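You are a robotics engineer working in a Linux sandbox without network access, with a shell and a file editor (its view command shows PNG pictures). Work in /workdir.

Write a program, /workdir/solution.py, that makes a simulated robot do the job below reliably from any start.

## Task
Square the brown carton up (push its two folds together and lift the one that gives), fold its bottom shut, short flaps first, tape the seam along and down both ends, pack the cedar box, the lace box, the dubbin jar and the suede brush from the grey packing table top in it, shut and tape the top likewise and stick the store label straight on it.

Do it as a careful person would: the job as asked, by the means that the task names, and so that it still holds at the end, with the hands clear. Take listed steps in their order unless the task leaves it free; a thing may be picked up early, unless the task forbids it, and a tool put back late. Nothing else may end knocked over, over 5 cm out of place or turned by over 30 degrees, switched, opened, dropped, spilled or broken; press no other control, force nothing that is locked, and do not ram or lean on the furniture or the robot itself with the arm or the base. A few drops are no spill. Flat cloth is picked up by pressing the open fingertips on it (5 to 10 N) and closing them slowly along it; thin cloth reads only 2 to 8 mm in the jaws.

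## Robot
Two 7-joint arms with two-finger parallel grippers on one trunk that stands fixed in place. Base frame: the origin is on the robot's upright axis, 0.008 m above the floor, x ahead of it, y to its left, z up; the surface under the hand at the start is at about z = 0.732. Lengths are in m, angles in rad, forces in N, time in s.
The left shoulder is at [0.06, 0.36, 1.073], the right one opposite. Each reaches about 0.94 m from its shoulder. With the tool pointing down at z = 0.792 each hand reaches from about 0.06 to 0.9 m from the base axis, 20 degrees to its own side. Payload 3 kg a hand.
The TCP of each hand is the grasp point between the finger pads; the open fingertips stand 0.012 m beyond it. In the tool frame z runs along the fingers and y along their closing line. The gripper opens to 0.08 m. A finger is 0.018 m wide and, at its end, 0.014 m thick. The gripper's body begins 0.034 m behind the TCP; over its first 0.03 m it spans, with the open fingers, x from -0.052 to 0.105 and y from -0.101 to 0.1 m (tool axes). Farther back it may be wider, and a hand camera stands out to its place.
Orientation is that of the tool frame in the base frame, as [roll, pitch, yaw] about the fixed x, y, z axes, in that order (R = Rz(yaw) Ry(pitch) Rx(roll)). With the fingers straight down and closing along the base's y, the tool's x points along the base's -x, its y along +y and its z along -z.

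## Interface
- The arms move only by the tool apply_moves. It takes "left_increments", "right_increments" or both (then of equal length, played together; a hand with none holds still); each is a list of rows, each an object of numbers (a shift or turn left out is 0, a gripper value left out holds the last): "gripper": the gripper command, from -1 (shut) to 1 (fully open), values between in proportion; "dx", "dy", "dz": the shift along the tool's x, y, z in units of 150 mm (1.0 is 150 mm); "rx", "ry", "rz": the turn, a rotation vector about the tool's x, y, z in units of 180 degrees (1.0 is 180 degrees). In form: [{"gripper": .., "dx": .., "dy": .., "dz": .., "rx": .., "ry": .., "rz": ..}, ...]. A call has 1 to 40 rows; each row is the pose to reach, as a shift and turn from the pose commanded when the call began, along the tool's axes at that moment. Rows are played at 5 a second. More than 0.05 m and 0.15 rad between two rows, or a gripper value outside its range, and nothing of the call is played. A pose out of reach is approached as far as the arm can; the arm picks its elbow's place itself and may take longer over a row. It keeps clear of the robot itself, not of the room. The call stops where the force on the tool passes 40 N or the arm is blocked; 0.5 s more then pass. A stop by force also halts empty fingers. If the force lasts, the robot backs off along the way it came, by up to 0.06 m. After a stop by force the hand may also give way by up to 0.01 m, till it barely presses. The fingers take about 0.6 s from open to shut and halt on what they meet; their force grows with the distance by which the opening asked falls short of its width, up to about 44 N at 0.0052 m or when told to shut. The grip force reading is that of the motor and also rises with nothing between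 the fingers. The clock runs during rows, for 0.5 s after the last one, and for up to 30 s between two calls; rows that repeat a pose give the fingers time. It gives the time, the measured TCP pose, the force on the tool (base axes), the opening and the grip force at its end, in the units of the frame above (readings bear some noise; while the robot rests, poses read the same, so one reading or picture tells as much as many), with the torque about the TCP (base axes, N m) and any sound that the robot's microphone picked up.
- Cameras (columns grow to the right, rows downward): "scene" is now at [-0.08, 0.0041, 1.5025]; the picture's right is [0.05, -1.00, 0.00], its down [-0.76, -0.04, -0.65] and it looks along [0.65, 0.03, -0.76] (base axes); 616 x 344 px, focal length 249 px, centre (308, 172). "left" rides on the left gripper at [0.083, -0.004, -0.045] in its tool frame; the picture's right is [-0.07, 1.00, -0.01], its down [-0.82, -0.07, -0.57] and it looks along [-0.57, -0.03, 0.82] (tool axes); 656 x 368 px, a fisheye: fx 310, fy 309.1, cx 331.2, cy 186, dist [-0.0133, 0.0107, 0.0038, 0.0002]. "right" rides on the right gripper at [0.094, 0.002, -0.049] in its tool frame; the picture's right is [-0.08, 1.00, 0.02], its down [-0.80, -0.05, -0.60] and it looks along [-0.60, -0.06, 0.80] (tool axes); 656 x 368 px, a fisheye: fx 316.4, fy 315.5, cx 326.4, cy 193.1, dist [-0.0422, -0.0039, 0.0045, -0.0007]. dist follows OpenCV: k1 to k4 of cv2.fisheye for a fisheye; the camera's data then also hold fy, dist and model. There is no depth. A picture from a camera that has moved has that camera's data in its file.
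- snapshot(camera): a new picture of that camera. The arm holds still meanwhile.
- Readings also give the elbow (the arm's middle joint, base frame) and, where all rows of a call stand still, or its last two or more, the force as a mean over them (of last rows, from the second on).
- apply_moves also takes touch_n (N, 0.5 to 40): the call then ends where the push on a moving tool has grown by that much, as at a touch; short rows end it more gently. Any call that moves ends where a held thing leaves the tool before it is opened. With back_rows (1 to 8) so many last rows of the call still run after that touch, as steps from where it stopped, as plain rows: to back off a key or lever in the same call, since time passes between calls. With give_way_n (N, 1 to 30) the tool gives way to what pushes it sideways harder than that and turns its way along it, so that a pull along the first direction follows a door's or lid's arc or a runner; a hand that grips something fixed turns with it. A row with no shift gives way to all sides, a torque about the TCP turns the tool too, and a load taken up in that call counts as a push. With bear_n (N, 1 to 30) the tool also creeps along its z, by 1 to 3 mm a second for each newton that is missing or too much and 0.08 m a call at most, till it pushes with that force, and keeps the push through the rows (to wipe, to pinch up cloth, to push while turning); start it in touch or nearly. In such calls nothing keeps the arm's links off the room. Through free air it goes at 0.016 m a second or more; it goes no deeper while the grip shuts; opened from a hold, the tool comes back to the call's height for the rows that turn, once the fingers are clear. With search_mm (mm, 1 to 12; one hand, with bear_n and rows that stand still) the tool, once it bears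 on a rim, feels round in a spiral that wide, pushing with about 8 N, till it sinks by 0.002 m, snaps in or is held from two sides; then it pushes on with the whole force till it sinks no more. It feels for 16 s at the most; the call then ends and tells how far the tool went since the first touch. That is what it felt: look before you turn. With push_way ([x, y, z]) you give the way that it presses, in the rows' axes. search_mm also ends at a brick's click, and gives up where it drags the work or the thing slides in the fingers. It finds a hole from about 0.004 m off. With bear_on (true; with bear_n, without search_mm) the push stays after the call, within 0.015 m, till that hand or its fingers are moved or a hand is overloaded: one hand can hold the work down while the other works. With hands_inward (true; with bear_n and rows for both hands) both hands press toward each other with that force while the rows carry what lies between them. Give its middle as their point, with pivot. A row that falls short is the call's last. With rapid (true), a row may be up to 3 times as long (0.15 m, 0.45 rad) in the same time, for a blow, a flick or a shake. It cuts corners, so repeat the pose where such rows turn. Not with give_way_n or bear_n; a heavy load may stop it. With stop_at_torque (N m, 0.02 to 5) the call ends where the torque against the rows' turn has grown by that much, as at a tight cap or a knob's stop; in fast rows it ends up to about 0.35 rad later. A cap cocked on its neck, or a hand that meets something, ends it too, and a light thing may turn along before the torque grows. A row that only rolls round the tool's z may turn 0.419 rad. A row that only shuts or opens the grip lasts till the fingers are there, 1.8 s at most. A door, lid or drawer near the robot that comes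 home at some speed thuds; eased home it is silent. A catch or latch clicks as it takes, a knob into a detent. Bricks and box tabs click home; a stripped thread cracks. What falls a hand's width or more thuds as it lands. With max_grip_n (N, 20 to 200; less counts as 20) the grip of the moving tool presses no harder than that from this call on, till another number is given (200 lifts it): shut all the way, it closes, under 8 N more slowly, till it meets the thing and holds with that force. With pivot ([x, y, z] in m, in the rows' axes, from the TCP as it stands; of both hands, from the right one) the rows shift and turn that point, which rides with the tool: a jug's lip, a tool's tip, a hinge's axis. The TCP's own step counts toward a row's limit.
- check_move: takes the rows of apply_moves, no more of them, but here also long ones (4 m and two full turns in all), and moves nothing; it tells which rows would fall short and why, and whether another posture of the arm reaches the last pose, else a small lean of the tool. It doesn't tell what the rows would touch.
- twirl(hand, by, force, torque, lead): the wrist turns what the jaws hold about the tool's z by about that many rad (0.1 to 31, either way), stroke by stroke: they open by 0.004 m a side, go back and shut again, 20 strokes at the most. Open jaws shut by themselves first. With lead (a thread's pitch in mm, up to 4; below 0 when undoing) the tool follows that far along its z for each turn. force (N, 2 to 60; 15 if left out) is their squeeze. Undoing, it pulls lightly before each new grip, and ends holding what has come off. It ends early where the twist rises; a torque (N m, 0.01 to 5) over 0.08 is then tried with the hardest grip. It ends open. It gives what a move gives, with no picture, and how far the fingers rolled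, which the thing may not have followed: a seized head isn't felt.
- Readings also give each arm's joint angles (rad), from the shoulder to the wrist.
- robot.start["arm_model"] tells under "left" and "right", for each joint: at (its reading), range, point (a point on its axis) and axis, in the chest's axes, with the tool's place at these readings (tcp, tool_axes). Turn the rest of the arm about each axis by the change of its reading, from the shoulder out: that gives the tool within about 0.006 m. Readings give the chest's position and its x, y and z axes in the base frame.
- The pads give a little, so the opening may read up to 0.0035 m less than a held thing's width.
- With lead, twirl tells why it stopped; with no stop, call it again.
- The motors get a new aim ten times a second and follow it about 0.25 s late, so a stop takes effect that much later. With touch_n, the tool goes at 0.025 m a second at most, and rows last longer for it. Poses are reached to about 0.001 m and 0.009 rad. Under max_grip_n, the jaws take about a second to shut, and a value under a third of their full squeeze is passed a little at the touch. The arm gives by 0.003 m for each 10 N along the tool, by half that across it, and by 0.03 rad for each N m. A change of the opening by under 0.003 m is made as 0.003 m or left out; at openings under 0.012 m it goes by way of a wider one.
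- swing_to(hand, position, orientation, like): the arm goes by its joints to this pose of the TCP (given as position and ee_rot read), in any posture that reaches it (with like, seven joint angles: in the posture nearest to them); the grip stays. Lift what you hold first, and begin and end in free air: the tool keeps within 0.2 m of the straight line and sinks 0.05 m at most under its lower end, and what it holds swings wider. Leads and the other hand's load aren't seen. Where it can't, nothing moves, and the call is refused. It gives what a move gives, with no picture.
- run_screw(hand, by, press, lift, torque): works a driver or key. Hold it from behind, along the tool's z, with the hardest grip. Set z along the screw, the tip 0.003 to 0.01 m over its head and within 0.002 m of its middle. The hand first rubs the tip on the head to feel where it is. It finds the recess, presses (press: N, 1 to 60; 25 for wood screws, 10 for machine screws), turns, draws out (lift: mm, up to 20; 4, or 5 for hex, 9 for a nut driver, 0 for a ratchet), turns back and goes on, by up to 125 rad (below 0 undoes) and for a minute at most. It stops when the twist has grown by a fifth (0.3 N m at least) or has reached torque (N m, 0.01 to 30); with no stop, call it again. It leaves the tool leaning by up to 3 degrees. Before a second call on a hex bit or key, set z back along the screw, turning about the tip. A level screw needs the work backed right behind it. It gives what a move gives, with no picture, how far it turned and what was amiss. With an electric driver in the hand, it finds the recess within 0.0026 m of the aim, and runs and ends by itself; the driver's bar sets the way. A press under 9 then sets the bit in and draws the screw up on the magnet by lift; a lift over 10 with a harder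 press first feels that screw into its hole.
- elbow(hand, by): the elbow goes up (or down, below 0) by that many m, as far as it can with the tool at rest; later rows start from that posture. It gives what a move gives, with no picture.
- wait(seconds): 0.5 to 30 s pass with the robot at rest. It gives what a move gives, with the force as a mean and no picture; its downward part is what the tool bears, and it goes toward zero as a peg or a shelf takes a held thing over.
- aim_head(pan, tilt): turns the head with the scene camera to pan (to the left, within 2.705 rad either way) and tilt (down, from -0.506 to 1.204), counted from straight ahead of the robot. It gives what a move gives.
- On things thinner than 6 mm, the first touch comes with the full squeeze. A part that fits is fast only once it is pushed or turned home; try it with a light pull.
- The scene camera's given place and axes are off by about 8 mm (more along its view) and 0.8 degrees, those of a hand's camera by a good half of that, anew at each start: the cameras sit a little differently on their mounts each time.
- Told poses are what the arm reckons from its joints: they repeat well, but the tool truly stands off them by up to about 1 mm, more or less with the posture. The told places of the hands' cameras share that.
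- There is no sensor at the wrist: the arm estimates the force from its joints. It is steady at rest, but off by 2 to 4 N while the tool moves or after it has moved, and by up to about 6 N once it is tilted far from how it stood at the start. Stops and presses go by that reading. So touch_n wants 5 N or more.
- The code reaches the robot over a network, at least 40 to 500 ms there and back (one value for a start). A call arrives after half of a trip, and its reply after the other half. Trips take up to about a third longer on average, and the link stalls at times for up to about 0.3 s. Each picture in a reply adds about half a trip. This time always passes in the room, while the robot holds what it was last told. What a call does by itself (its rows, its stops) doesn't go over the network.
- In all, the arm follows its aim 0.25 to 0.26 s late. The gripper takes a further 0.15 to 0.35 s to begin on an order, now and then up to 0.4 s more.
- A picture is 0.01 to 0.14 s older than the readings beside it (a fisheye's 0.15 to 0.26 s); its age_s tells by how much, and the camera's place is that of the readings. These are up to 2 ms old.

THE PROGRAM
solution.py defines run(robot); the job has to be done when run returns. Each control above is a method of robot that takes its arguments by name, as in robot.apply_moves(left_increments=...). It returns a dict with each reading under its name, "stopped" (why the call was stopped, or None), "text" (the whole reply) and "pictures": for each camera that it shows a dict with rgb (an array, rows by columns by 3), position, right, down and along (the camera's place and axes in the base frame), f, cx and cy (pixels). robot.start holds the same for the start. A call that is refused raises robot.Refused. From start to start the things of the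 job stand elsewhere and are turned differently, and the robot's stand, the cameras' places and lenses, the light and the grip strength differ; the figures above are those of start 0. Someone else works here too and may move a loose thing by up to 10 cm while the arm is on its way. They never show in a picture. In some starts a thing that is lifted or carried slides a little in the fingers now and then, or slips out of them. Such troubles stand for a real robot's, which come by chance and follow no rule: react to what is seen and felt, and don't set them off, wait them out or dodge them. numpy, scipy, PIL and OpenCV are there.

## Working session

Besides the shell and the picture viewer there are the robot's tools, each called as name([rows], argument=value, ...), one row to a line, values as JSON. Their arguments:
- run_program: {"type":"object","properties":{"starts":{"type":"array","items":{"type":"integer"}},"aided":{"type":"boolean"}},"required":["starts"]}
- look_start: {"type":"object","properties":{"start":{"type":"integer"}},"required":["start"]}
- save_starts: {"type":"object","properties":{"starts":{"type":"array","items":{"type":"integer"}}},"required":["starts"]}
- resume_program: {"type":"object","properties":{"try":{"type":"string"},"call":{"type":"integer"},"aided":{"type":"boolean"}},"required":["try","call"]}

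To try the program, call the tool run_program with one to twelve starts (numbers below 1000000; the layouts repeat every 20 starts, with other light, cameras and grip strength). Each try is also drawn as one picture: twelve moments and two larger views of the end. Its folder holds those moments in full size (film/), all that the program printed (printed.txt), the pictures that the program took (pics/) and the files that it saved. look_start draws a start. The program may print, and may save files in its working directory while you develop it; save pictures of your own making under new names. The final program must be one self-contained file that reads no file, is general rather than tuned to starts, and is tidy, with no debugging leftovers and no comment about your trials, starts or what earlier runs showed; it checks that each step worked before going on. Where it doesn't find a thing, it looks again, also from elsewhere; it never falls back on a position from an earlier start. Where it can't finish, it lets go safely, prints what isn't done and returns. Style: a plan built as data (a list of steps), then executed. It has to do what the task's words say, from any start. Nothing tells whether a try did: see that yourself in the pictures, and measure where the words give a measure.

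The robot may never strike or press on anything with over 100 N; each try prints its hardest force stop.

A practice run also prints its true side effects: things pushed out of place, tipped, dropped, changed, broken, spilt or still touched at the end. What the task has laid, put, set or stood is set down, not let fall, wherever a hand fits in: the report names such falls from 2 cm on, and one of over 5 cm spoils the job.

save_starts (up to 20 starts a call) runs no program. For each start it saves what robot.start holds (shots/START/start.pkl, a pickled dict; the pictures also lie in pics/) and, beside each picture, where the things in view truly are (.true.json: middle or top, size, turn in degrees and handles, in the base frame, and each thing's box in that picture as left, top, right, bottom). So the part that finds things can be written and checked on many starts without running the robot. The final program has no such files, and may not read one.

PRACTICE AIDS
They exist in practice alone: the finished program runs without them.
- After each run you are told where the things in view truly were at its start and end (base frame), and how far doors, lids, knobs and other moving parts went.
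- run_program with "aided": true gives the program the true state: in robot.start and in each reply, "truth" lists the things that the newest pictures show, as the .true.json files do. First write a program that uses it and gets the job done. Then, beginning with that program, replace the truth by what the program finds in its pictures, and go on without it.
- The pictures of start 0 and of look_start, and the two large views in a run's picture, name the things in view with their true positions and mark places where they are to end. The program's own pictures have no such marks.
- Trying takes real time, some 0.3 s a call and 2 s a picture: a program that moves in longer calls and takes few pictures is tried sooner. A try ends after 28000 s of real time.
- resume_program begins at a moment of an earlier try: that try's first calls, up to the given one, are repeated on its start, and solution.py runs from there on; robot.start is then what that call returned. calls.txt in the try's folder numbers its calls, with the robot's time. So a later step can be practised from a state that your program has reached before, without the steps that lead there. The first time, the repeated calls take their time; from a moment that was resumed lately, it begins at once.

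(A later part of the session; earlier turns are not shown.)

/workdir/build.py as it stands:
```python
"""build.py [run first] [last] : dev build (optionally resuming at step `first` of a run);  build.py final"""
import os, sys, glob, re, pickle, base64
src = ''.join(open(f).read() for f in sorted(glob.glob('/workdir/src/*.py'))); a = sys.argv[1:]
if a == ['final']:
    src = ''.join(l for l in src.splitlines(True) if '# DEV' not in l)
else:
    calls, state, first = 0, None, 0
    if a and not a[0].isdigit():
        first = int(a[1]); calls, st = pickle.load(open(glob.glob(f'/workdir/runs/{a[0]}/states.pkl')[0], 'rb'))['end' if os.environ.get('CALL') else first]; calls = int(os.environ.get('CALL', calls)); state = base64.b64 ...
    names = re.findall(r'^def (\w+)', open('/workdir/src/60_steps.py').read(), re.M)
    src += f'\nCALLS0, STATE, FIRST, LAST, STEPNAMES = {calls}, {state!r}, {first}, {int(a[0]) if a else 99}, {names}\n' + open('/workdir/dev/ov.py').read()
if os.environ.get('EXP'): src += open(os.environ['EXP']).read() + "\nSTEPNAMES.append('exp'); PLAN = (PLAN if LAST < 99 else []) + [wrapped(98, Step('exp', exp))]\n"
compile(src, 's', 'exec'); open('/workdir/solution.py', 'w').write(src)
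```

```bash
cd /workdir && EXP=dev/x20.py python3 build.py 8
```

```text
(no output)
```

run_program(starts=[111,152,153,155,158,159,160,162,163,156], aided=true)

```text
start 111: the program ran to its end; ended at 515 s after 225 calls; force stops 1, the hardest at 40 N; side effects: none; picture: runs/118_start111/film.png
truly, at the start (base frame, m): brown carton middle [0.45, 0.145, 0.746], turned -98.0 degrees; cedar box middle [0.512, 0.431, 0.762], turned -165.0 degrees; brown carton inside top [0.406, 0.151, 0.823], turned -98.0 degrees; lace box middle [0.611, 0.337, 0.757], turned 40.0 degrees; dubbin jar middle [0.468, 0.33, 0.767], turned -58.0 degrees; suede brush middle [0.721, 0.472, 0.76], turned -84.0 degrees; store label middle [0.523, -0.374, 0.819], turned -116.0 degrees; brown carton back top flap middle [0.518, -0.016, 0.755], turned to 0.0 degrees (shut 90.0, open 0.0); brown carton back wall middle [0.43, -0.004, 0.755], turned to 178.0 degrees (shut 90.0, open 0.0); brown carton back bottom flap middle [0.342, 0.009, 0.755], turned to 0.0 degrees (shut 90.0, open 0.0); brown carton front top flap middle [0.538, 0.132, 0.746], turned to 0.0 degrees (shut 90.0, open 0.0); brown carton left top flap middle [0.539, 0.168, 0.753], turned to 0.0 degrees (shut 90.0, open 0.0); brown carton left wall middle [0.455, 0.18, 0.753], turned to 2.0 degrees (shut 90.0, open 0.0); brown carton front bottom flap middle [0.363, 0.157, 0.746], turned to 0.0 degrees (shut 90.0, open 0.0); brown carton left bottom flap middle [0.371, 0.191, 0.753], turned to 0.0 degrees (shut 90.0, open 0.0); red tape gun middle [0.551, -0.207, 0.773], turned -17.0 degrees
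truly, at the end (base frame, m): brown carton middle [0.563, -0.008, 0.871], turned 6.0 degrees; cedar box middle [0.512, 0.431, 0.762], turned -165.0 degrees; brown carton inside top [0.554, 0.069, 0.915], turned 6.0 degrees; lace box middle [0.627, 0.338, 0.757], turned 59.0 degrees; dubbin jar middle [0.468, 0.33, 0.767], turned -58.0 degrees; suede brush middle [0.661, 0.482, 0.76], turned -84.0 degrees; store label middle [0.523, -0.374, 0.819], turned -116.0 degrees; label feeder middle [0.557, -0.39, 0.782], turned -116.0 degrees; brown carton back bottom flap middle [0.556, 0.116, 0.945], turned to 52.9 degrees (shut 90.0, open 0.0)
truly, parts that move: brown carton back top flap turns from 90 (shut) to 0 (open) degrees: 0 at the start, 0 to 1.1 on the way, 0.1 at the end; brown carton back wall turns from 90 (shut) to 0 (open) degrees: 178 at the start, 52.9 to 178 on the way, 92.5 at the end; brown carton back bottom flap turns from 90 (shut) to 0 (open) degrees: 0 at the start, -1.9 to 90.3 on the way, 52.9 at the end; brown carton front top flap turns from 90 (shut) to 0 (open) degrees: 0 at the start, 0 to 4.2 on the way, 1.5 at the end; brown carton left top flap turns from 90 (shut) to 0 (open) degrees: 0 at the start, 0 to 0 on the way, -0 at the end; brown carton left wall turns from 90 (shut) to 0 (open) degrees: 2 at the start, 2 to 127.1 on the way, 87.5 at the end; brown carton front bottom flap turns from 90 (shut) to 0 (open) degrees: 0 at the start, -2.4 to 90.3 on the way, 53 at the end; brown carton left bottom flap turns from 90 (shut) to 0 (open) degrees: 0 at the start, 0 to 99.3 on the way, 88.8 at the end
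0 the hands have no room at the fallen tape gun
0 the hands have no room at the fallen tape gun
0 the hands have no room at the fallen tape gun
drop 0 mode 2 NOT recovered
The carton is packed, taped and labelled.

start 152: the program ran to its end; ended at 524 s after 209 calls; force stops 0; side effects: none; picture: runs/118_start152/film.png
truly, at the start (base frame, m): brown carton middle [0.719, 0.135, 0.744], turned -95.0 degrees; cedar box middle [0.681, 0.476, 0.76], turned 164.0 degrees; brown carton inside top [0.675, 0.139, 0.82], turned -95.0 degrees; lace box middle [0.671, 0.33, 0.755], turned -168.0 degrees; dubbin jar middle [0.519, 0.325, 0.764], turned 5.0 degrees; suede brush middle [0.545, 0.449, 0.758], turned -54.0 degrees; store label middle [0.863, -0.385, 0.817], turned -73.0 degrees; brown carton back bottom flap middle [0.619, -0.007, 0.753], turned to 0.0 degrees (shut 90.0, open 0.0); brown carton back wall middle [0.707, -0.014, 0.753], turned to 178.0 degrees (shut 90.0, open 0.0); brown carton front bottom flap middle [0.631, 0.142, 0.744], turned to 0.0 degrees (shut 90.0, open 0.0); brown carton back top flap middle [0.796, -0.021, 0.753], turned to 0.0 degrees (shut 90.0, open 0.0); red tape gun middle [0.781, -0.235, 0.771], turned 31.0 degrees; brown carton left bottom flap middle [0.638, 0.177, 0.75], turned to 0.0 degrees (shut 90.0, open 0.0); brown carton left wall middle [0.722, 0.17, 0.75], turned to 2.0 degrees (shut 90.0, open 0.0); brown carton front top flap middle [0.808, 0.128, 0.744], turned to 0.0 degrees (shut 90.0, open 0.0); brown carton left top flap middle [0.807, 0.163, 0.75], turned to 0.0 degrees (shut 90.0, open 0.0)
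truly, at the end (base frame, m): brown carton middle [0.611, -0.031, 0.868], turned 6.0 degrees; cedar box middle [0.681, 0.476, 0.76], turned 164.0 degrees; brown carton inside top [0.603, 0.046, 0.913], turned 6.0 degrees; lace box middle [0.671, 0.33, 0.755], turned -168.0 degrees; dubbin jar middle [0.519, 0.325, 0.764], turned 5.0 degrees; suede brush middle [0.545, 0.449, 0.758], turned -54.0 degrees; store label middle [0.863, -0.385, 0.817], turned -73.0 degrees
truly, parts that move: brown carton back bottom flap turns from 90 (shut) to 0 (open) degrees: 0 at the start, -2.2 to 90.3 on the way, 53 at the end; brown carton back wall turns from 90 (shut) to 0 (open) degrees: 178 at the start, 53 to 178 on the way, 92.5 at the end; brown carton front bottom flap turns from 90 (shut) to 0 (open) degrees: 0 at the start, -2.3 to 90.3 on the way, 52.9 at the end; brown carton back top flap turns from 90 (shut) to 0 (open) degrees: 0 at the start, -0.4 to 0.9 on the way, 0.6 at the end; brown carton left bottom flap turns from 90 (shut) to 0 (open) degrees: 0 at the start, 0 to 96.8 on the way, 88.8 at the end; brown carton left wall turns from 90 (shut) to 0 (open) degrees: 2 at the start, 2 to 127 on the way, 87.5 at the end; brown carton front top flap turns from 90 (shut) to 0 (open) degrees: 0 at the start, 0 to 6.1 on the way, 1.4 at the end; brown carton left top flap turns from 90 (shut) to 0 (open) degrees: 0 at the start, 0 to 0 on the way, -0 at the end
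0 the hands have no room at the fallen tape gun
0 the hands have no room at the fallen tape gun
0 the hands have no room at the fallen tape gun
drop 0 mode 2 NOT recovered
The carton is packed, taped and labelled.

start 153: the program ran to its end; ended at 1363 s after 543 calls; force stops 0; side effects: none; picture: runs/118_start153/film.png
truly, at the start (base frame, m): brown carton middle [0.45, 0.117, 0.746], turned -69.0 degrees; cedar box middle [0.621, 0.551, 0.763], turned -12.0 degrees; brown carton inside top [0.408, 0.101, 0.823], turned -69.0 degrees; lace box middle [0.605, 0.301, 0.758], turned 87.0 degrees; dubbin jar middle [0.514, 0.465, 0.767], turned 62.0 degrees; suede brush middle [0.454, 0.321, 0.761], turned 11.0 degrees; store label middle [0.644, -0.357, 0.82], turned -73.0 degrees; brown carton back wall middle [0.503, -0.023, 0.756], turned to 178.0 degrees (shut 90.0, open 0.0); brown carton back bottom flap middle [0.42, -0.055, 0.756], turned to 0.0 degrees (shut 90.0, open 0.0); brown carton back top flap middle [0.586, 0.008, 0.756], turned to 0.0 degrees (shut 90.0, open 0.0); red tape gun middle [0.512, -0.213, 0.774], turned 14.0 degrees; brown carton front bottom flap middle [0.367, 0.086, 0.746], turned to 0.0 degrees (shut 90.0, open 0.0); brown carton left wall middle [0.437, 0.15, 0.753], turned to 2.0 degrees (shut 90.0, open 0.0); brown carton left bottom flap middle [0.358, 0.12, 0.753], turned to 0.0 degrees (shut 90.0, open 0.0); brown carton front top flap middle [0.533, 0.148, 0.746], turned to 0.0 degrees (shut 90.0, open 0.0); brown carton left top flap middle [0.517, 0.18, 0.753], turned to 0.0 degrees (shut 90.0, open 0.0)
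truly, at the end (base frame, m): brown carton middle [0.549, 0.032, 0.871], turned 3.0 degrees; cedar box middle [0.621, 0.551, 0.763], turned -12.0 degrees; brown carton inside top [0.545, 0.109, 0.916], turned 3.0 degrees; lace box middle [0.617, 0.394, 0.758], turned 67.0 degrees; dubbin jar middle [0.514, 0.465, 0.767], turned 62.0 degrees; suede brush middle [0.459, 0.356, 0.761], turned 67.0 degrees; store label middle [0.644, -0.357, 0.82], turned -73.0 degrees; brown carton back bottom flap middle [0.549, 0.148, 0.922], turned to 90.0 degrees (shut 90.0, open 0.0); brown carton back wall middle [0.548, 0.186, 0.871], turned to 92.6 degrees (shut 90.0, open 0.0); brown carton left bottom flap middle [0.475, 0.104, 0.918], turned to 89.7 degrees (shut 90.0, open 0.0)
truly, parts that move: brown carton back wall turns from 90 (shut) to 0 (open) degrees: 178 at the start, 52.4 to 178 on the way, 92.6 at the end; brown carton back bottom flap turns from 90 (shut) to 0 (open) degrees: 0 at the start, -1.9 to 90.3 on the way, 90 at the end; brown carton back top flap turns from 90 (shut) to 0 (open) degrees: 0 at the start, -1.3 to 1.2 on the way, -0.2 at the end; brown carton front bottom flap turns from 90 (shut) to 0 (open) degrees: 0 at the start, -2.3 to 90.3 on the way, 90 at the end; brown carton left wall turns from 90 (shut) to 0 (open) degrees: 2 at the start, 2 to 127.6 on the way, 87.4 at the end; brown carton left bottom flap turns from 90 (shut) to 0 (open) degrees: 0 at the start, 0 to 96.3 on the way, 89.7 at the end; brown carton front top flap turns from 90 (shut) to 0 (open) degrees: 0 at the start, 0 to 6.2 on the way, 0.9 at the end; brown carton left top flap turns from 90 (shut) to 0 (open) degrees: 0 at the start, 0 to 0 on the way, 0 at the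 end
drop 0 mode 3 recovered in 130
drop 1 mode 0 recovered in 200
drop 2 mode 1 recovered in 319
drop 3 mode 2 recovered in 197
The carton is packed, taped and labelled.

start 155: the program ran to its end; ended at 321 s after 184 calls; force stops 1, the hardest at 40 N; side effects: none; picture: runs/118_start155/film.png
truly, at the start (base frame, m): brown carton middle [0.592, 0.039, 0.742], turned -52.0 degrees; cedar box middle [0.571, 0.498, 0.759], turned -10.0 degrees; brown carton inside top [0.557, 0.012, 0.819], turned -52.0 degrees; lace box middle [0.783, 0.422, 0.754], turned 18.0 degrees; dubbin jar middle [0.654, 0.27, 0.763], turned 43.0 degrees; suede brush middle [0.56, 0.288, 0.757], turned -93.0 degrees; store label middle [0.51, -0.435, 0.816], turned -95.0 degrees; red tape gun middle [0.526, -0.265, 0.77], turned 5.0 degrees; brown carton back bottom flap middle [0.614, -0.134, 0.751], turned to 0.0 degrees (shut 90.0, open 0.0); brown carton back wall middle [0.684, -0.079, 0.751], turned to 178.0 degrees (shut 90.0, open 0.0); brown carton front bottom flap middle [0.522, -0.015, 0.742], turned to 0.0 degrees (shut 90.0, open 0.0); brown carton left bottom flap middle [0.504, 0.015, 0.749], turned to 0.0 degrees (shut 90.0, open 0.0); brown carton back top flap middle [0.754, -0.025, 0.751], turned to 0.0 degrees (shut 90.0, open 0.0); brown carton left wall middle [0.571, 0.067, 0.749], turned to 2.0 degrees (shut 90.0, open 0.0); brown carton left top flap middle [0.638, 0.119, 0.749], turned to 0.0 degrees (shut 90.0, open 0.0); label feeder middle [0.547, -0.439, 0.778], turned -95.0 degrees
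truly, at the end (base frame, m): brown carton middle [0.548, -0.007, 0.867], turned 3.0 degrees; cedar box middle [0.571, 0.498, 0.759], turned -10.0 degrees; brown carton inside top [0.544, 0.07, 0.912], turned 3.0 degrees; lace box middle [0.783, 0.422, 0.754], turned 18.0 degrees; dubbin jar middle [0.716, 0.302, 0.763], turned 60.0 degrees; suede brush middle [0.491, 0.381, 0.757], turned -100.0 degrees; store label middle [0.51, -0.435, 0.816], turned -95.0 degrees; label feeder middle [0.547, -0.439, 0.778], turned -95.0 degrees; brown carton back bottom flap middle [0.548, 0.117, 0.941], turned to 52.7 degrees (shut 90.0, open 0.0)
truly, parts that move: brown carton back bottom flap turns from 90 (shut) to 0 (open) degrees: 0 at the start, -1.9 to 90.3 on the way, 52.7 at the end; brown carton back wall turns from 90 (shut) to 0 (open) degrees: 178 at the start, 52.7 to 178 on the way, 92.5 at the end; brown carton front bottom flap turns from 90 (shut) to 0 (open) degrees: 0 at the start, -2.3 to 90.3 on the way, 52.9 at the end; brown carton left bottom flap turns from 90 (shut) to 0 (open) degrees: 0 at the start, 0 to 98 on the way, 88.7 at the end; brown carton back top flap turns from 90 (shut) to 0 (open) degrees: 0 at the start, -0.2 to 1 on the way, 0.4 at the end; brown carton left wall turns from 90 (shut) to 0 (open) degrees: 2 at the start, 2 to 127.3 on the way, 87.5 at the end; brown carton left top flap turns from 90 (shut) to 0 (open) degrees: 0 at the start, 0 to 0.3 on the way, 0.3 at the end; brown carton right bottom flap turns from 90 (shut) to 0 (open) degrees: -0 at the start, -0.1 to 97.6 on the way, 88.8 at the end
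y", line 2517, in run
    try: _run(robot)
         ~~~~^^^^^^^
  File "solution.py", line 2434, in run
    if not attempt(bench, step):
           ~~~~~~~^^^^^^^^^^^^^
  File "solution.py", line 2557, in attempt
    try: step.do(bench)
         ~~~~~~~^^^^^^^
  File "solution.py", line 2511, in do
    try: r = step.do(bench, *a)
             ~~~~~~~^^^^^^^^^^^
  File "solution.py", line 2550, in exp
    recover_gun(bench); break
    ~~~~~~~~~~~^^^^^^^
  File "solution.py", line 2061, in recover_gun
    place = Place([*gun.p[:2], bench.gun_place.origin[2]], heading(gun.R[:, 0]))
                               ^^^^^^^^^^^^^^^^^^^^^^
AttributeError: 'NoneType' object has no attribute 'origin'

start 158: the program ran to its end; ended at 1533 s after 620 calls; force stops 1, the hardest at 40 N; side effects: none; picture: runs/118_start158/film.png
truly, at the start (base frame, m): brown carton middle [0.603, 0.359, 0.734], turned -67.0 degrees; cedar box middle [0.501, 0.753, 0.75], turned 26.0 degrees; brown carton inside top [0.562, 0.342, 0.81], turned -67.0 degrees; lace box middle [0.61, 0.561, 0.745], turned -102.0 degrees; dubbin jar middle [0.422, 0.525, 0.754], turned -81.0 degrees; suede brush middle [0.36, 0.639, 0.748], turned 148.0 degrees; store label middle [0.725, -0.202, 0.807], turned -43.0 degrees; red tape gun middle [0.625, 0.023, 0.761], turned -8.0 degrees; brown carton back bottom flap middle [0.579, 0.187, 0.743], turned to 0.0 degrees (shut 90.0, open 0.0); brown carton back wall middle [0.661, 0.221, 0.743], turned to 178.0 degrees (shut 90.0, open 0.0); brown carton left bottom flap middle [0.511, 0.359, 0.74], turned to 0.0 degrees (shut 90.0, open 0.0); brown carton front bottom flap middle [0.521, 0.325, 0.734], turned to 0.0 degrees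 (shut 90.0, open 0.0); brown carton left wall middle [0.589, 0.392, 0.74], turned to 2.0 degrees (shut 90.0, open 0.0); brown carton left top flap middle [0.668, 0.424, 0.74], turned to 0.0 degrees (shut 90.0, open 0.0); brown carton back top flap middle [0.743, 0.255, 0.743], turned to 0.0 degrees (shut 90.0, open 0.0); brown carton front top flap middle [0.685, 0.394, 0.734], turned to 0.0 degrees (shut 90.0, open 0.0)
truly, at the end (base frame, m): brown carton middle [0.496, 0.134, 0.858], turned 9.0 degrees; cedar box middle [0.501, 0.753, 0.75], turned 26.0 degrees; brown carton inside top [0.484, 0.21, 0.903], turned 9.0 degrees; lace box middle [0.607, 0.565, 0.745], turned -135.0 degrees; dubbin jar middle [0.502, 0.577, 0.754], turned -53.0 degrees; suede brush middle [0.36, 0.639, 0.748], turned 148.0 degrees; store label middle [0.725, -0.202, 0.807], turned -43.0 degrees; brown carton back bottom flap middle [0.483, 0.257, 0.932], turned to 53.0 degrees (shut 90.0, open 0.0); brown carton back wall middle [0.478, 0.287, 0.858], turned to 92.5 degrees (shut 90.0, open 0.0); brown carton left bottom flap middle [0.415, 0.198, 0.906], turned to 88.8 degrees (shut 90.0, open 0.0); brown carton right bottom flap middle [0.56, 0.224, 0.906], turned to 88.8 degrees (shut 90.0, open 0.0); brown carton front bottom flap middle [0.491, 0.164, 0.932], turned to 52.9 degrees (shut 90.0, open 0.0); brown carton left wall middle [0.377, 0.193, 0.858], turned to 87.5 degrees (shut 90.0, open 0.0); brown carton back top flap middle [0.479, 0.286, 0.77], turned to 1.3 degrees (shut 90.0, open 0.0); brown carton right wall middle [0.598, 0.228, 0.858], turned to 87.5 degrees (shut 90.0, open 0.0)
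truly, parts that move: brown carton back bottom flap turns from 90 (shut) to 0 (open) degrees: 0 at the start, -2 to 90.3 on the way, 53 at the end; brown carton back wall turns from 90 (shut) to 0 (open) degrees: 178 at the start, 52.7 to 178 on the way, 92.5 at the end; brown carton left bottom flap turns from 90 (shut) to 0 (open) degrees: 0 at the start, 0 to 99.1 on the way, 88.8 at the end; brown carton front bottom flap turns from 90 (shut) to 0 (open) degrees: 0 at the start, -2.3 to 90.3 on the way, 52.9 at the end; brown carton left wall turns from 90 (shut) to 0 (open) degrees: 2 at the start, 2 to 127.3 on the way, 87.5 at the end; brown carton left top flap turns from 90 (shut) to 0 (open) degrees: 0 at the start, 0 to 0 on the way, -0 at the end; brown carton back top flap turns from 90 (shut) to 0 (open) degrees: 0 at the start, 0 to 1.5 on the way, 1.3 at the end; brown carton front top flap turns from 90 (shut) to 0 (open) degrees: 0 at the start, 0 to 6.8 on the way, 1.1 at the end
Trying to make room on the table: the left hand is empty
Trying to make room on the table: the left hand is empty
drop 0 mode 1 recovered in 303
drop 1 mode 2 recovered in 148
2 the right hand is empty
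drop 2 mode 3 recovered in 312
drop 3 mode 0 recovered in 142
The carton is packed, taped and labelled.

start 159: the program ran to its end; ended at 955 s after 439 calls; force stops 0; side effects: none; picture: runs/118_start159/film.png
truly, at the start (base frame, m): brown carton middle [0.515, -0.057, 0.733], turned -128.0 degrees; cedar box middle [0.574, 0.293, 0.749], turned -7.0 degrees; brown carton inside top [0.48, -0.029, 0.81], turned -128.0 degrees; lace box middle [0.488, 0.208, 0.744], turned 69.0 degrees; dubbin jar middle [0.722, 0.308, 0.753], turned -48.0 degrees; suede brush middle [0.718, 0.129, 0.747], turned 91.0 degrees; store label middle [0.46, -0.544, 0.806], turned -97.0 degrees; brown carton front top flap middle [0.585, -0.112, 0.733], turned to 0.0 degrees (shut 90.0, open 0.0); brown carton left top flap middle [0.603, -0.082, 0.739], turned to 0.0 degrees (shut 90.0, open 0.0); brown carton back top flap middle [0.492, -0.229, 0.742], turned to 0.0 degrees (shut 90.0, open 0.0); leaflet middle [0.89, -0.165, 0.864], turned -91.0 degrees; red tape gun middle [0.474, -0.357, 0.76], turned -14.0 degrees; brown carton left wall middle [0.537, -0.029, 0.739], turned to 2.0 degrees (shut 90.0, open 0.0); brown carton back wall middle [0.422, -0.174, 0.742], turned to 178.0 degrees (shut 90.0, open 0.0); brown carton left bottom flap middle [0.47, 0.023, 0.739], turned to 0.0 degrees (shut 90.0, open 0.0); brown carton front bottom flap middle [0.445, -0.002, 0.733], turned to 0.0 degrees (shut 90.0, open 0.0)
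truly, at the end (base frame, m): brown carton middle [0.504, -0.004, 0.858], turned 2.0 degrees; cedar box middle [0.619, 0.338, 0.749], turned 47.0 degrees; brown carton inside top [0.501, 0.073, 0.902], turned 2.0 degrees; lace box middle [0.438, 0.355, 0.744], turned 78.0 degrees; dubbin jar middle [0.722, 0.308, 0.753], turned -48.0 degrees; suede brush middle [0.752, 0.389, 0.747], turned 138.0 degrees; store label middle [0.46, -0.544, 0.806], turned -97.0 degrees; label feeder middle [0.497, -0.548, 0.769], turned -97.0 degrees; red tape gun middle [0.473, -0.364, 0.76], turned -14.0 degrees; brown carton back bottom flap middle [0.506, 0.119, 0.931], turned to 52.9 degrees (shut 90.0, open 0.0)
truly, parts that move: brown carton front top flap turns from 90 (shut) to 0 (open) degrees: 0 at the start, 0 to 7.4 on the way, 0.9 at the end; brown carton left top flap turns from 90 (shut) to 0 (open) degrees: 0 at the start, 0 to 0 on the way, -0 at the end; brown carton back top flap turns from 90 (shut) to 0 (open) degrees: 0 at the start, 0 to 1.5 on the way, 1.4 at the end; brown carton left wall turns from 90 (shut) to 0 (open) degrees: 2 at the start, 2 to 127 on the way, 87.5 at the end; brown carton back wall turns from 90 (shut) to 0 (open) degrees: 178 at the start, 53 to 178 on the way, 92.5 at the end; brown carton left bottom flap turns from 90 (shut) to 0 (open) degrees: 0 at the start, 0 to 97.5 on the way, 88.8 at the end; brown carton front bottom flap turns from 90 (shut) to 0 (open) degrees: 0 at the start, -2.4 to 90.3 on the way, 52.9 at the end; brown carton right wall turns from 90 (shut) to 0 (open) degrees: 2 at the start, 2 to 127 on the way, 87.5 at the end
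drop 0 mode 3 recovered in 51
drop 1 mode 0 recovered in 200
drop 2 mode 1 recovered in 48
drop 3 mode 2 recovered in 200
The carton is packed, taped and labelled.

start 160: the program ran to its end; ended at 1938 s after 635 calls; force stops 0; side effects: none; picture: runs/118_start160/film.png
truly, at the start (base frame, m): brown carton middle [0.487, 0.106, 0.734], turned -2.0 degrees; cedar box middle [0.541, 0.416, 0.75], turned -110.0 degrees; brown carton inside top [0.485, 0.061, 0.81], turned -2.0 degrees; lace box middle [0.725, 0.322, 0.745], turned -136.0 degrees; dubbin jar middle [0.53, 0.291, 0.754], turned -115.0 degrees; suede brush middle [0.418, 0.425, 0.748], turned 98.0 degrees; store label middle [0.503, -0.375, 0.807], turned -97.0 degrees; red tape gun middle [0.563, -0.223, 0.761], turned -9.0 degrees; brown carton back bottom flap middle [0.633, 0.01, 0.743], turned to 0.0 degrees (shut 90.0, open 0.0); brown carton back wall middle [0.636, 0.099, 0.743], turned to 178.0 degrees (shut 90.0, open 0.0); brown carton front bottom flap middle [0.483, 0.017, 0.734], turned to 0.0 degrees (shut 90.0, open 0.0); brown carton left top flap middle [0.455, 0.192, 0.74], turned to 0.0 degrees (shut 90.0, open 0.0); leaflet middle [0.913, 0.034, 0.864], turned -94.0 degrees; store box lid middle [0.846, -0.39, 0.858], turned -98.0 degrees; brown carton front top flap middle [0.49, 0.194, 0.734], turned to 0.0 degrees (shut 90.0, open 0.0); label feeder middle [0.54, -0.38, 0.769], turned -97.0 degrees
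truly, at the end (base frame, m): brown carton middle [0.541, -0.008, 0.858], turned 6.0 degrees; cedar box middle [0.542, 0.47, 0.75], turned -95.0 degrees; brown carton inside top [0.534, 0.069, 0.903], turned 6.0 degrees; lace box middle [0.692, 0.381, 0.745], turned 176.0 degrees; dubbin jar middle [0.641, 0.483, 0.754], turned -93.0 degrees; suede brush middle [0.418, 0.425, 0.748], turned 98.0 degrees; store label middle [0.503, -0.375, 0.807], turned -97.0 degrees; label feeder middle [0.54, -0.38, 0.769], turned -97.0 degrees; brown carton back bottom flap middle [0.536, 0.116, 0.932], turned to 52.9 degrees (shut 90.0, open 0.0)
truly, parts that move: brown carton back bottom flap turns from 90 (shut) to 0 (open) degrees: 0 at the start, -1.9 to 90.3 on the way, 52.9 at the end; brown carton back wall turns from 90 (shut) to 0 (open) degrees: 178 at the start, 52.6 to 178 on the way, 92.5 at the end; brown carton front bottom flap turns from 90 (shut) to 0 (open) degrees: 0 at the start, -2.4 to 90.3 on the way, 52.9 at the end; brown carton left top flap turns from 90 (shut) to 0 (open) degrees: 0 at the start, 0 to 0.4 on the way, 0.3 at the end; brown carton front top flap turns from 90 (shut) to 0 (open) degrees: 0 at the start, 0 to 6.6 on the way, 1.3 at the end; brown carton left bottom flap turns from 90 (shut) to 0 (open) degrees: 0 at the start, 0 to 98 on the way, 88.8 at the end; brown carton right bottom flap turns from 90 (shut) to 0 (open) degrees: -0 at the start, -0.1 to 97.1 on the way, 88.8 at the end; brown carton back top flap turns from 90 (shut) to 0 (open) degrees: 0 at the start, -0.2 to 1.4 on the way, 1.3 at the end
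0 the tape gun does not lie as it should
drop 0 mode 2 recovered in 829
drop 1 mode 3 recovered in 138
drop 2 mode 0 recovered in 142
drop 3 mode 1 recovered in 245
The carton is packed, taped and labelled.

start 162: the program ran to its end; ended at 1544 s after 668 calls; force stops 0; side effects: none; picture: runs/118_start162/film.png
truly, at the start (base frame, m): brown carton middle [0.48, 0.045, 0.747], turned -123.0 degrees; cedar box middle [0.675, 0.282, 0.764], turned -102.0 degrees; brown carton inside top [0.442, 0.069, 0.824], turned -123.0 degrees; lace box middle [0.53, 0.223, 0.759], turned 180.0 degrees; dubbin jar middle [0.372, 0.351, 0.768], turned 45.0 degrees; suede brush middle [0.531, 0.36, 0.762], turned 37.0 degrees; store label middle [0.42, -0.533, 0.821], turned -97.0 degrees; leaflet middle [0.757, -0.115, 0.878], turned -107.0 degrees; brown carton back top flap middle [0.472, -0.129, 0.757], turned to 0.0 degrees (shut 90.0, open 0.0); brown carton front top flap middle [0.554, -0.004, 0.747], turned to 0.0 degrees (shut 90.0, open 0.0); brown carton left top flap middle [0.57, 0.028, 0.754], turned to 0.0 degrees (shut 90.0, open 0.0); brown carton back wall middle [0.398, -0.081, 0.757], turned to 178.0 degrees (shut 90.0, open 0.0); brown carton left bottom flap middle [0.428, 0.121, 0.754], turned to 0.0 degrees (shut 90.0, open 0.0); brown carton left wall middle [0.499, 0.074, 0.754], turned to 2.0 degrees (shut 90.0, open 0.0); red tape gun middle [0.412, -0.326, 0.775], turned -23.0 degrees; brown carton front bottom flap middle [0.405, 0.093, 0.747], turned to 0.0 degrees (shut 90.0, open 0.0)
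truly, at the end (base frame, m): brown carton middle [0.482, 0.022, 0.872], turned 2.0 degrees; cedar box middle [0.688, 0.313, 0.764], turned 172.0 degrees; brown carton inside top [0.48, 0.099, 0.917], turned 2.0 degrees; lace box middle [0.683, 0.414, 0.759], turned 173.0 degrees; dubbin jar middle [0.372, 0.351, 0.768], turned 45.0 degrees; suede brush middle [0.559, 0.392, 0.762], turned 82.0 degrees; store label middle [0.42, -0.533, 0.821], turned -97.0 degrees; label feeder middle [0.457, -0.537, 0.783], turned -97.0 degrees; red tape gun middle [0.41, -0.325, 0.775], turned -22.0 degrees; brown carton back bottom flap middle [0.485, 0.137, 0.923], turned to 90.0 degrees (shut 90.0, open 0.0); brown carton back wall middle [0.484, 0.176, 0.872], turned to 92.6 degrees (shut 90.0, open 0.0); brown carton left bottom flap middle [0.41, 0.095, 0.919], turned to 89.7 degrees (shut 90.0, open 0.0)
truly, parts that move: brown carton back top flap turns from 90 (shut) to 0 (open) degrees: 0 at the start, -0.9 to 1.4 on the way, 0.2 at the end; brown carton front top flap turns from 90 (shut) to 0 (open) degrees: 0 at the start, -0.1 to 7.3 on the way, 1.2 at the end; brown carton left top flap turns from 90 (shut) to 0 (open) degrees: 0 at the start, 0 to 0 on the way, 0 at the end; brown carton back wall turns from 90 (shut) to 0 (open) degrees: 178 at the start, 52.6 to 178 on the way, 92.6 at the end; brown carton left bottom flap turns from 90 (shut) to 0 (open) degrees: 0 at the start, 0 to 99.5 on the way, 89.7 at the end; brown carton left wall turns from 90 (shut) to 0 (open) degrees: 2 at the start, 2 to 127.4 on the way, 87.4 at the end; brown carton front bottom flap turns from 90 (shut) to 0 (open) degrees: 0 at the start, -2.4 to 90.3 on the way, 90 at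 the end; brown carton right top flap turns from 90 (shut) to 0 (open) degrees: -0 at the start, -0 to -0 on the way, 0 at the end
Trying to make room on the table: the left hand is empty
Trying to make room on the table: the left hand is empty
Trying to make room on the table: the left hand is empty
0 out of reach
While freeing the right hand: out of reach
While freeing the right hand: out of reach
While freeing the right hand: out of reach
0 out of reach
While freeing the right hand: out of reach
While freeing the right hand: out of reach
While freeing the right hand: out of reach
drop 0 mode 3 recovered in 377
drop 1 mode 0 recovered in 50
drop 2 mode 1 recovered in 203
drop 3 mode 2 recovered in 312
The carton is packed, taped and labelled.

start 163: the program ran to its end; ended at 1144 s after 453 calls; force stops 0; side effects: none; picture: runs/118_start163/film.png
truly, at the start (base frame, m): cedar box middle [0.641, 0.515, 0.763], turned -10.0 degrees; brown carton inside top [0.641, 0.315, 0.823], turned -173.0 degrees; lace box middle [0.527, 0.458, 0.758], turned -99.0 degrees; dubbin jar middle [0.558, 0.667, 0.767], turned 76.0 degrees; suede brush middle [0.43, 0.589, 0.761], turned -93.0 degrees; store label middle [0.671, -0.254, 0.82], turned -76.0 degrees; brown carton right bottom flap middle [0.453, 0.332, 0.749], turned to -0.0 degrees (shut 90.0, open 0.0); brown carton back bottom flap middle [0.487, 0.34, 0.756], turned to 0.0 degrees (shut 90.0, open 0.0); brown carton right top flap middle [0.473, 0.164, 0.749], turned to -0.0 degrees (shut 90.0, open 0.0); brown carton back top flap middle [0.508, 0.164, 0.756], turned to 0.0 degrees (shut 90.0, open 0.0); brown carton right wall middle [0.463, 0.248, 0.749], turned to 2.0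 degrees (shut 90.0, open 0.0); brown carton back wall middle [0.498, 0.252, 0.756], turned to 178.0 degrees (shut 90.0, open 0.0); red tape gun middle [0.643, -0.103, 0.774], turned 24.0 degrees; brown carton front bottom flap middle [0.636, 0.358, 0.747], turned to 0.0 degrees (shut 90.0, open 0.0); brown carton front top flap middle [0.657, 0.182, 0.747], turned to 0.0 degrees (shut 90.0, open 0.0); brown carton left bottom flap middle [0.671, 0.359, 0.753], turned to 0.0 degrees (shut 90.0, open 0.0)
truly, at the end (base frame, m): brown carton middle [0.548, 0.215, 0.871], turned 49.0 degrees; cedar box middle [0.641, 0.515, 0.763], turned -10.0 degrees; lace box middle [0.527, 0.458, 0.758], turned -99.0 degrees; suede brush middle [0.43, 0.589, 0.761], turned -93.0 degrees; store label middle [0.671, -0.254, 0.82], turned -76.0 degrees; brown carton back bottom flap middle [0.46, 0.301, 0.945], turned to 52.9 degrees (shut 90.0, open 0.0); brown carton front bottom flap middle [0.525, 0.235, 0.945], turned to 52.8 degrees (shut 90.0, open 0.0); brown carton back wall middle [0.437, 0.321, 0.871], turned to 92.6 degrees (shut 90.0, open 0.0); brown carton left bottom flap middle [0.445, 0.211, 0.919], turned to 88.8 degrees (shut 90.0, open 0.0); brown carton right bottom flap middle [0.54, 0.324, 0.919], turned to 88.8 degrees (shut 90.0, open 0.0); brown carton left wall middle [0.418, 0.184, 0.871], turned to 87.4 degrees (shut 90.0, open 0.0); brown carton right wall middle [0.566, 0.352, 0.871], turned to 87.4 degrees (shut 90.0, open 0.0); brown carton back top flap middle [0.437, 0.32, 0.783], turned to 1.0 degrees (shut 90.0, open 0.0); brown carton front top flap middle [0.547, 0.215, 0.783], turned to 0.8 degrees (shut 90.0, open 0.0); brown carton left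 top flap middle [0.418, 0.184, 0.787], turned to -0.0 degrees (shut 90.0, open 0.0); brown carton right top flap middle [0.566, 0.351, 0.787], turned to 0.3 degrees (shut 90.0, open 0.0)
truly, parts that move: brown carton right bottom flap turns from 90 (shut) to 0 (open) degrees: -0 at the start, -0.1 to 98.3 on the way, 88.8 at the end; brown carton back bottom flap turns from 90 (shut) to 0 (open) degrees: 0 at the start, -1.9 to 90.3 on the way, 52.9 at the end; brown carton right top flap turns from 90 (shut) to 0 (open) degrees: -0 at the start, -0.1 to 0.3 on the way, 0.3 at the end; brown carton back top flap turns from 90 (shut) to 0 (open) degrees: 0 at the start, -0.3 to 1 on the way, 1 at the end; brown carton right wall turns from 90 (shut) to 0 (open) degrees: 2 at the start, 2 to 127.3 on the way, 87.4 at the end; brown carton back wall turns from 90 (shut) to 0 (open) degrees: 178 at the start, 52.7 to 178 on the way, 92.6 at the end; brown carton front bottom flap turns from 90 (shut) to 0 (open) degrees: 0 at the start, -2.3 to 90.3 on the way, 52.8 at the end; brown carton front top flap turns from 90 (shut) to 0 (open) degrees: 0 at the start, 0 to 4.6 on the way, 0.8 at the end
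drop 0 mode 1 recovered in 230
drop 1 mode 2 recovered in 228
drop 2 mode 3 recovered in 247
exp ended: out of reach
The carton is packed, taped and labelled.

start 156: the program ran to its end; ended at 664 s after 313 calls; force stops 0; side effects: kit gun on the floor; picture: runs/118_start156/film.png
truly, at the start (base frame, m): brown carton middle [0.573, 0.106, 0.75], turned -81.0 degrees; cedar box middle [0.597, 0.357, 0.766], turned -94.0 degrees; brown carton inside top [0.529, 0.099, 0.827], turned -81.0 degrees; lace box middle [0.707, 0.281, 0.761], turned -54.0 degrees; dubbin jar middle [0.385, 0.531, 0.77], turned -122.0 degrees; suede brush middle [0.428, 0.329, 0.764], turned 116.0 degrees; store label middle [0.609, -0.449, 0.823], turned -43.0 degrees; brown carton back bottom flap middle [0.51, -0.056, 0.759], turned to 0.0 degrees (shut 90.0, open 0.0); brown carton back wall middle [0.598, -0.042, 0.759], turned to 178.0 degrees (shut 90.0, open 0.0); red tape gun middle [0.638, -0.219, 0.777], turned -6.0 degrees; brown carton back top flap middle [0.685, -0.027, 0.759], turned to 0.0 degrees (shut 90.0, open 0.0); brown carton front bottom flap middle [0.486, 0.092, 0.75], turned to 0.0 degrees (shut 90.0, open 0.0); brown carton left bottom flap middle [0.484, 0.127, 0.756], turned to 0.0 degrees (shut 90.0, open 0.0); brown carton left wall middle [0.568, 0.141, 0.756], turned to 2.0 degrees (shut 90.0, open 0.0); brown carton front top flap middle [0.661, 0.121, 0.75], turned to 0.0 degrees (shut 90.0, open 0.0); brown carton left top flap middle [0.652, 0.155, 0.756], turned to 0.0 degrees (shut 90.0, open 0.0)
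truly, at the end (base frame, m): brown carton middle [0.552, -0.002, 0.875], turned 6.0 degrees; cedar box middle [0.597, 0.357, 0.766], turned -94.0 degrees; brown carton inside top [0.544, 0.074, 0.919], turned 6.0 degrees; lace box middle [0.698, 0.331, 0.761], turned -108.0 degrees; dubbin jar middle [0.385, 0.531, 0.77], turned -122.0 degrees; suede brush middle [0.428, 0.329, 0.764], turned 116.0 degrees; store label middle [0.609, -0.449, 0.823], turned -43.0 degrees; brown carton back bottom flap middle [0.547, 0.114, 0.933], turned to 78.5 degrees (shut 90.0, open 0.0); label feeder middle [0.635, -0.421, 0.786], turned -43.0 degrees
truly, parts that move: brown carton back bottom flap turns from 90 (shut) to 0 (open) degrees: 0 at the start, -1.8 to 90.3 on the way, 78.5 at the end; brown carton back wall turns from 90 (shut) to 0 (open) degrees: 178 at the start, 52.9 to 178 on the way, 92.6 at the end; brown carton back top flap turns from 90 (shut) to 0 (open) degrees: 0 at the start, -0.4 to 1.3 on the way, 1.3 at the end; brown carton front bottom flap turns from 90 (shut) to 0 (open) degrees: 0 at the start, -2.5 to 90.3 on the way, 78.5 at the end; brown carton left bottom flap turns from 90 (shut) to 0 (open) degrees: 0 at the start, 0 to 100.4 on the way, 89.4 at the end; brown carton left wall turns from 90 (shut) to 0 (open) degrees: 2 at the start, 2 to 127.1 on the way, 87.4 at the end; brown carton front top flap turns from 90 (shut) to 0 (open) degrees: 0 at the start, -0.1 to 7 on the way, -0.1 at the end; brown carton left top flap turns from 90 (shut) to 0 (open) degrees: 0 at the start, 0 to 0 on the way, -0 at the end
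drop 0 mode 2 recovered in 137
1 the tape gun is nowhere to be seen
1 the tape gun is nowhere to be seen
1 the tape gun is nowhere to be seen
drop 1 mode 3 NOT recovered
The carton is packed, taped and labelled.
```

```bash
cd /workdir && for s in 111 152 160 156; do echo "=== $s"; grep -E '^(DROP|FALLEN|REMEDY|FAIL|REAL)' runs/118_start$s/log.txt | sed 's/array//g; s/np.float64//g' | cut -c1-110 | head -26; done; echo; grep -B3 '^REAL' runs/118_start155/log.txt | cut -c1-260; tail -12 runs/118_start163/log.txt | cut -c1-250
```

```text
=== 111
DROP 2 0.79
REAL SLIP stopped in row 3 (left hand): the force on the tool passed its limit at 40 N (the readings are from 
FALLEN (([ 0.784, -0.015,  0.799]), 63, ([ 0.34, -0.78,  0.52])) [[0.784, -0.021, 0.797], 64.0, 57, 166]
FAIL Trouble('the hands have no room at the fallen tape gun') [2550, 2066, 66]
FALLEN (([ 0.783, -0.017,  0.799]), 63, ([ 0.34, -0.78,  0.52])) [[0.784, -0.021, 0.797], 64.0, 57, 190]
FAIL Trouble('the hands have no room at the fallen tape gun') [2550, 2066, 66]
FALLEN (([ 0.784, -0.015,  0.799]), 63, ([ 0.34, -0.78,  0.53])) [[0.784, -0.021, 0.797], 64.0, 57, 214]
FAIL Trouble('the hands have no room at the fallen tape gun') [2550, 2066, 66]
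=== 152
DROP 2 0.3
FALLEN (([ 1.001, -0.035,  0.771]), 149, ([ 0., -0.,  1.])) [[0.781, -0.235, 0.771], 31.0, 0, 117]
FAIL Trouble('the hands have no room at the fallen tape gun') [2550, 2066, 66]
FALLEN (([ 1.001, -0.035,  0.771]), 150, ([ 0., -0.,  1.])) [[0.781, -0.235, 0.771], 31.0, 0, 117]
FAIL Trouble('the hands have no room at the fallen tape gun') [2550, 2066, 66]
FALLEN (([ 1.001, -0.036,  0.771]), 149, ([-0.,  0.,  1.])) [[0.781, -0.235, 0.771], 31.0, 0, 117]
FAIL Trouble('the hands have no room at the fallen tape gun') [2550, 2066, 66]
=== 160
DROP 2 0.58
FALLEN (([0.835, 0.067, 0.76 ]), -99, ([ 0.09,  0.01, -1.  ])) [[0.832, 0.073, 0.759], -99.0, 176, 204]
REMEDY stroke ('right', ([-0.008, -0.049,  0.   ]))
FALLEN (([0.855, 0.034, 0.76 ]), -99, ([ 0.08,  0.02, -1.  ])) [[0.853, 0.04, 0.759], -100.0, 176, 224]
REMEDY stroke ('right', ([-0.047, -0.018,  0.   ]))
FALLEN (([0.845, 0.028, 0.76 ]), -101, ([ 0.08,  0.02, -1.  ])) [[0.842, 0.033, 0.759], -101.0, 176, 244]
REMEDY stroke ('right', ([-0.047, -0.016,  0.   ]))
FALLEN (([0.81 , 0.016, 0.76 ]), -104, ([ 0.09,  0.01, -1.  ])) [[0.806, 0.021, 0.759], -104.0, 176, 264]
REMEDY stroke ('right', ([-0.012, -0.049,  0.   ]))
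FALLEN (([ 0.802, -0.03 ,  0.76 ]), -103, ([ 0.08,  0.01, -1.  ])) [[0.799, -0.023, 0.759], -102.0, 176, 284]
REMEDY stroke ('right', ([-0.048, -0.015,  0.   ]))
FALLEN (([ 0.757, -0.043,  0.76 ]), -103, ([ 0.08,  0.02, -1.  ])) [[0.754, -0.036, 0.759], -102.0, 176, 304]
REMEDY stroke ('right', ([-0.003,  0.09 ,  0.   ]))
FALLEN (([0.759, 0.05 , 0.76 ]), -103, ([ 0.08,  0.02, -1.  ])) [[0.755, 0.057, 0.759], -103.0, 176, 323]
REMEDY carry_gun ('left', (0.33999999999999997))
FAIL Trouble('the tape gun does not lie as it should') [2550, 2069]
FALLEN (([ 0.56 , -0.201,  0.76 ]), -12, ([ 0.08,  0.02, -1.  ])) [[0.555, -0.201, 0.759], -12.0, 176, 361]
REMEDY swing_gun (1, 0)
FALLEN (([ 0.571, -0.222,  0.762]), -7, ([-0.02, -0.02,  1.  ])) [[0.57, -0.222, 0.761], -9.0, 0, 390]
REAL SLIP the right hand is empty
FALLEN (([ 0.48 , -0.259,  0.761]), 17, ([-0., -0.,  1.])) [[0.481, -0.258, 0.761], 17.0, 0, 434]
REMEDY carry_gun ('right', (0.03))
FALLEN (([ 0.565, -0.229,  0.762]), -7, ([-0.01, -0.02,  1.  ])) [[0.565, -0.228, 0.761], -8.0, 0, 462]
DROP 0 0.98
FALLEN (([ 0.698, -0.109,  0.761]), -142, ([ 0., -0.,  1.])) [[0.699, -0.109, 0.761], -143.0, 0, 508]
REMEDY carry_gun ('right', (0.22))
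=== 156
DROP 2 0.2
FALLEN (([ 0.789, -0.012,  0.812]), -161, ([ 0.02, -1.  ,  0.  ])) [[0.79, -0.014, 0.812], -163.0, 90, 174]
REMEDY carry_gun ('right', (0.22))
FALLEN (([ 0.633, -0.21 ,  0.777]), -1, ([ 0., -0.,  1.])) [[0.633, -0.21, 0.777], -3.0, 0, 203]
DROP 3 0.29
FALLEN None [[0.633, -0.21, 0.777], -3.0, 0, 218]
FALLEN None [[0.633, -0.21, 0.777], -3.0, 0, 218]
FALLEN None [[0.633, -0.21, 0.777], -3.0, 0, 218]
FAIL Trouble('the tape gun is nowhere to be seen') [2550, 2060, 1968]
FALLEN None [[0.633, -0.21, 0.777], -3.0, 0, 218]
FALLEN None [[0.633, -0.21, 0.777], -3.0, 0, 218]
FALLEN None [[0.633, -0.21, 0.777], -3.0, 0, 218]
FAIL Trouble('the tape gun is nowhere to be seen') [2550, 2060, 1968]
FALLEN None [[0.633, -0.21, 0.777], -3.0, 0, 218]
FALLEN None [[0.633, -0.21, 0.777], -3.0, 0, 218]
FALLEN None [[0.633, -0.21, 0.777], -3.0, 0, 218]
FAIL Trouble('the tape gun is nowhere to be seen') [2550, 2060, 1968]

  #151 t254 L1661 l [0.487 0.068 0.932] F[-2 -2 18] w34.0 r* [ 0.484 -0.285  0.816] F[1 0 0] w49.8 
  #152 t256 L1662 l [0.487 0.068 0.932] F[-2 -1 18] w34.0 r* [ 0.484 -0.286  0.782] F[-1 -2  0] w49.8 
  #153 t257 L1663 l [0.487 0.068 0.935] F[-1  1  6] w34.5 r* [ 0.485 -0.286  0.781] F[ 2 -1  0] w55.5 stopped in row 1 (right hand): the force on the tool passed its limit at 40 N (the readings are from after the stop); the commanded pose is now the me
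REAL SLIP stopped in row 1 (right hand): the force on the tool passed its limit at 40 N (the readings are from after the stop); the commanded pose is now the measured one
  #439 t1107 L1961 l [0.38  0.47  1.149] F[ 0  1 -1] w79.8 r [ 0.648 -0.326  1.075] F[0 0 1] w79.8 
  #440 t1111 L1962 l [0.38  0.47  1.149] F[ 1  0 -1] w79.8 r* [ 0.578 -0.096  1.064] F[ 1 -1  1] w79.8 
LIKE 0.296
  #442 t1131 L1964 l [0.38  0.47  1.149] F[-1 -1 -2] w79.8 r* [ 0.379 -0.47   1.15 ] F[2 0 2] w79.8 
  #443 t1132 L1964 l [0.38  0.47  1.149] F[-1  0 -1] w79.8 r [ 0.38 -0.47  1.15] F[2 0 2] w79.8 
FALLEN (array([ 0.647, -0.098,  0.774]), 25, array([ 0.  , -0.03,  1.  ])) [[0.647, -0.099, 0.774], 24.0, 0, 441]
  #444 t1136 L1860 l* [0.492 0.499 1.074] F[ 0 -1 -1] w79.8 r* [0.493 0.039 1.074] F[ 1 -1  1] w79.8 
  #448 t1138 L1860 l [0.492 0.498 1.074] F[ 0  0 -2] w79.8 r [0.493 0.038 1.074] F[ 2 -1  1] w79.8 
CARTON on flaps [0.493 0.268] 49.2 86.3 [53 90 52 90] agr 0.86 0.71 | true [0.493 0.268 0.871] yaw 49.0 tilt 90 bbf=53 bw=93 fbf=53 lbf=89 lw=87 rbf=89 rw=87
  #449 t1142 L1864 l* [0.388 0.379 1.058] F[ 1  2 -2] w79.8 J4:0.01 r* [0.553 0.106 1.057] F[ 1 -1  2] w79.8  left hand out of reach, approached as far as the arm can: row 11 (row 11: joint 4 at its end (1 is at the shoulder); short by 0.006 m and 0.
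  #450 t1143 L1864 l* [0.388 0.379 1.057] F[ 0  1 -1] w79.8 J4:0.01 r* [0.559 0.112 1.056] F[1 0 1] w79.8  left hand out of reach, approached as far as the arm can: row 1 (row 1: joint 4 at its end (1 is at the shoulder); short by 0.02 m and 0.122 ra
FAIL Blocked('out of reach') [2511, 2533, 1864, 376, 367]
```

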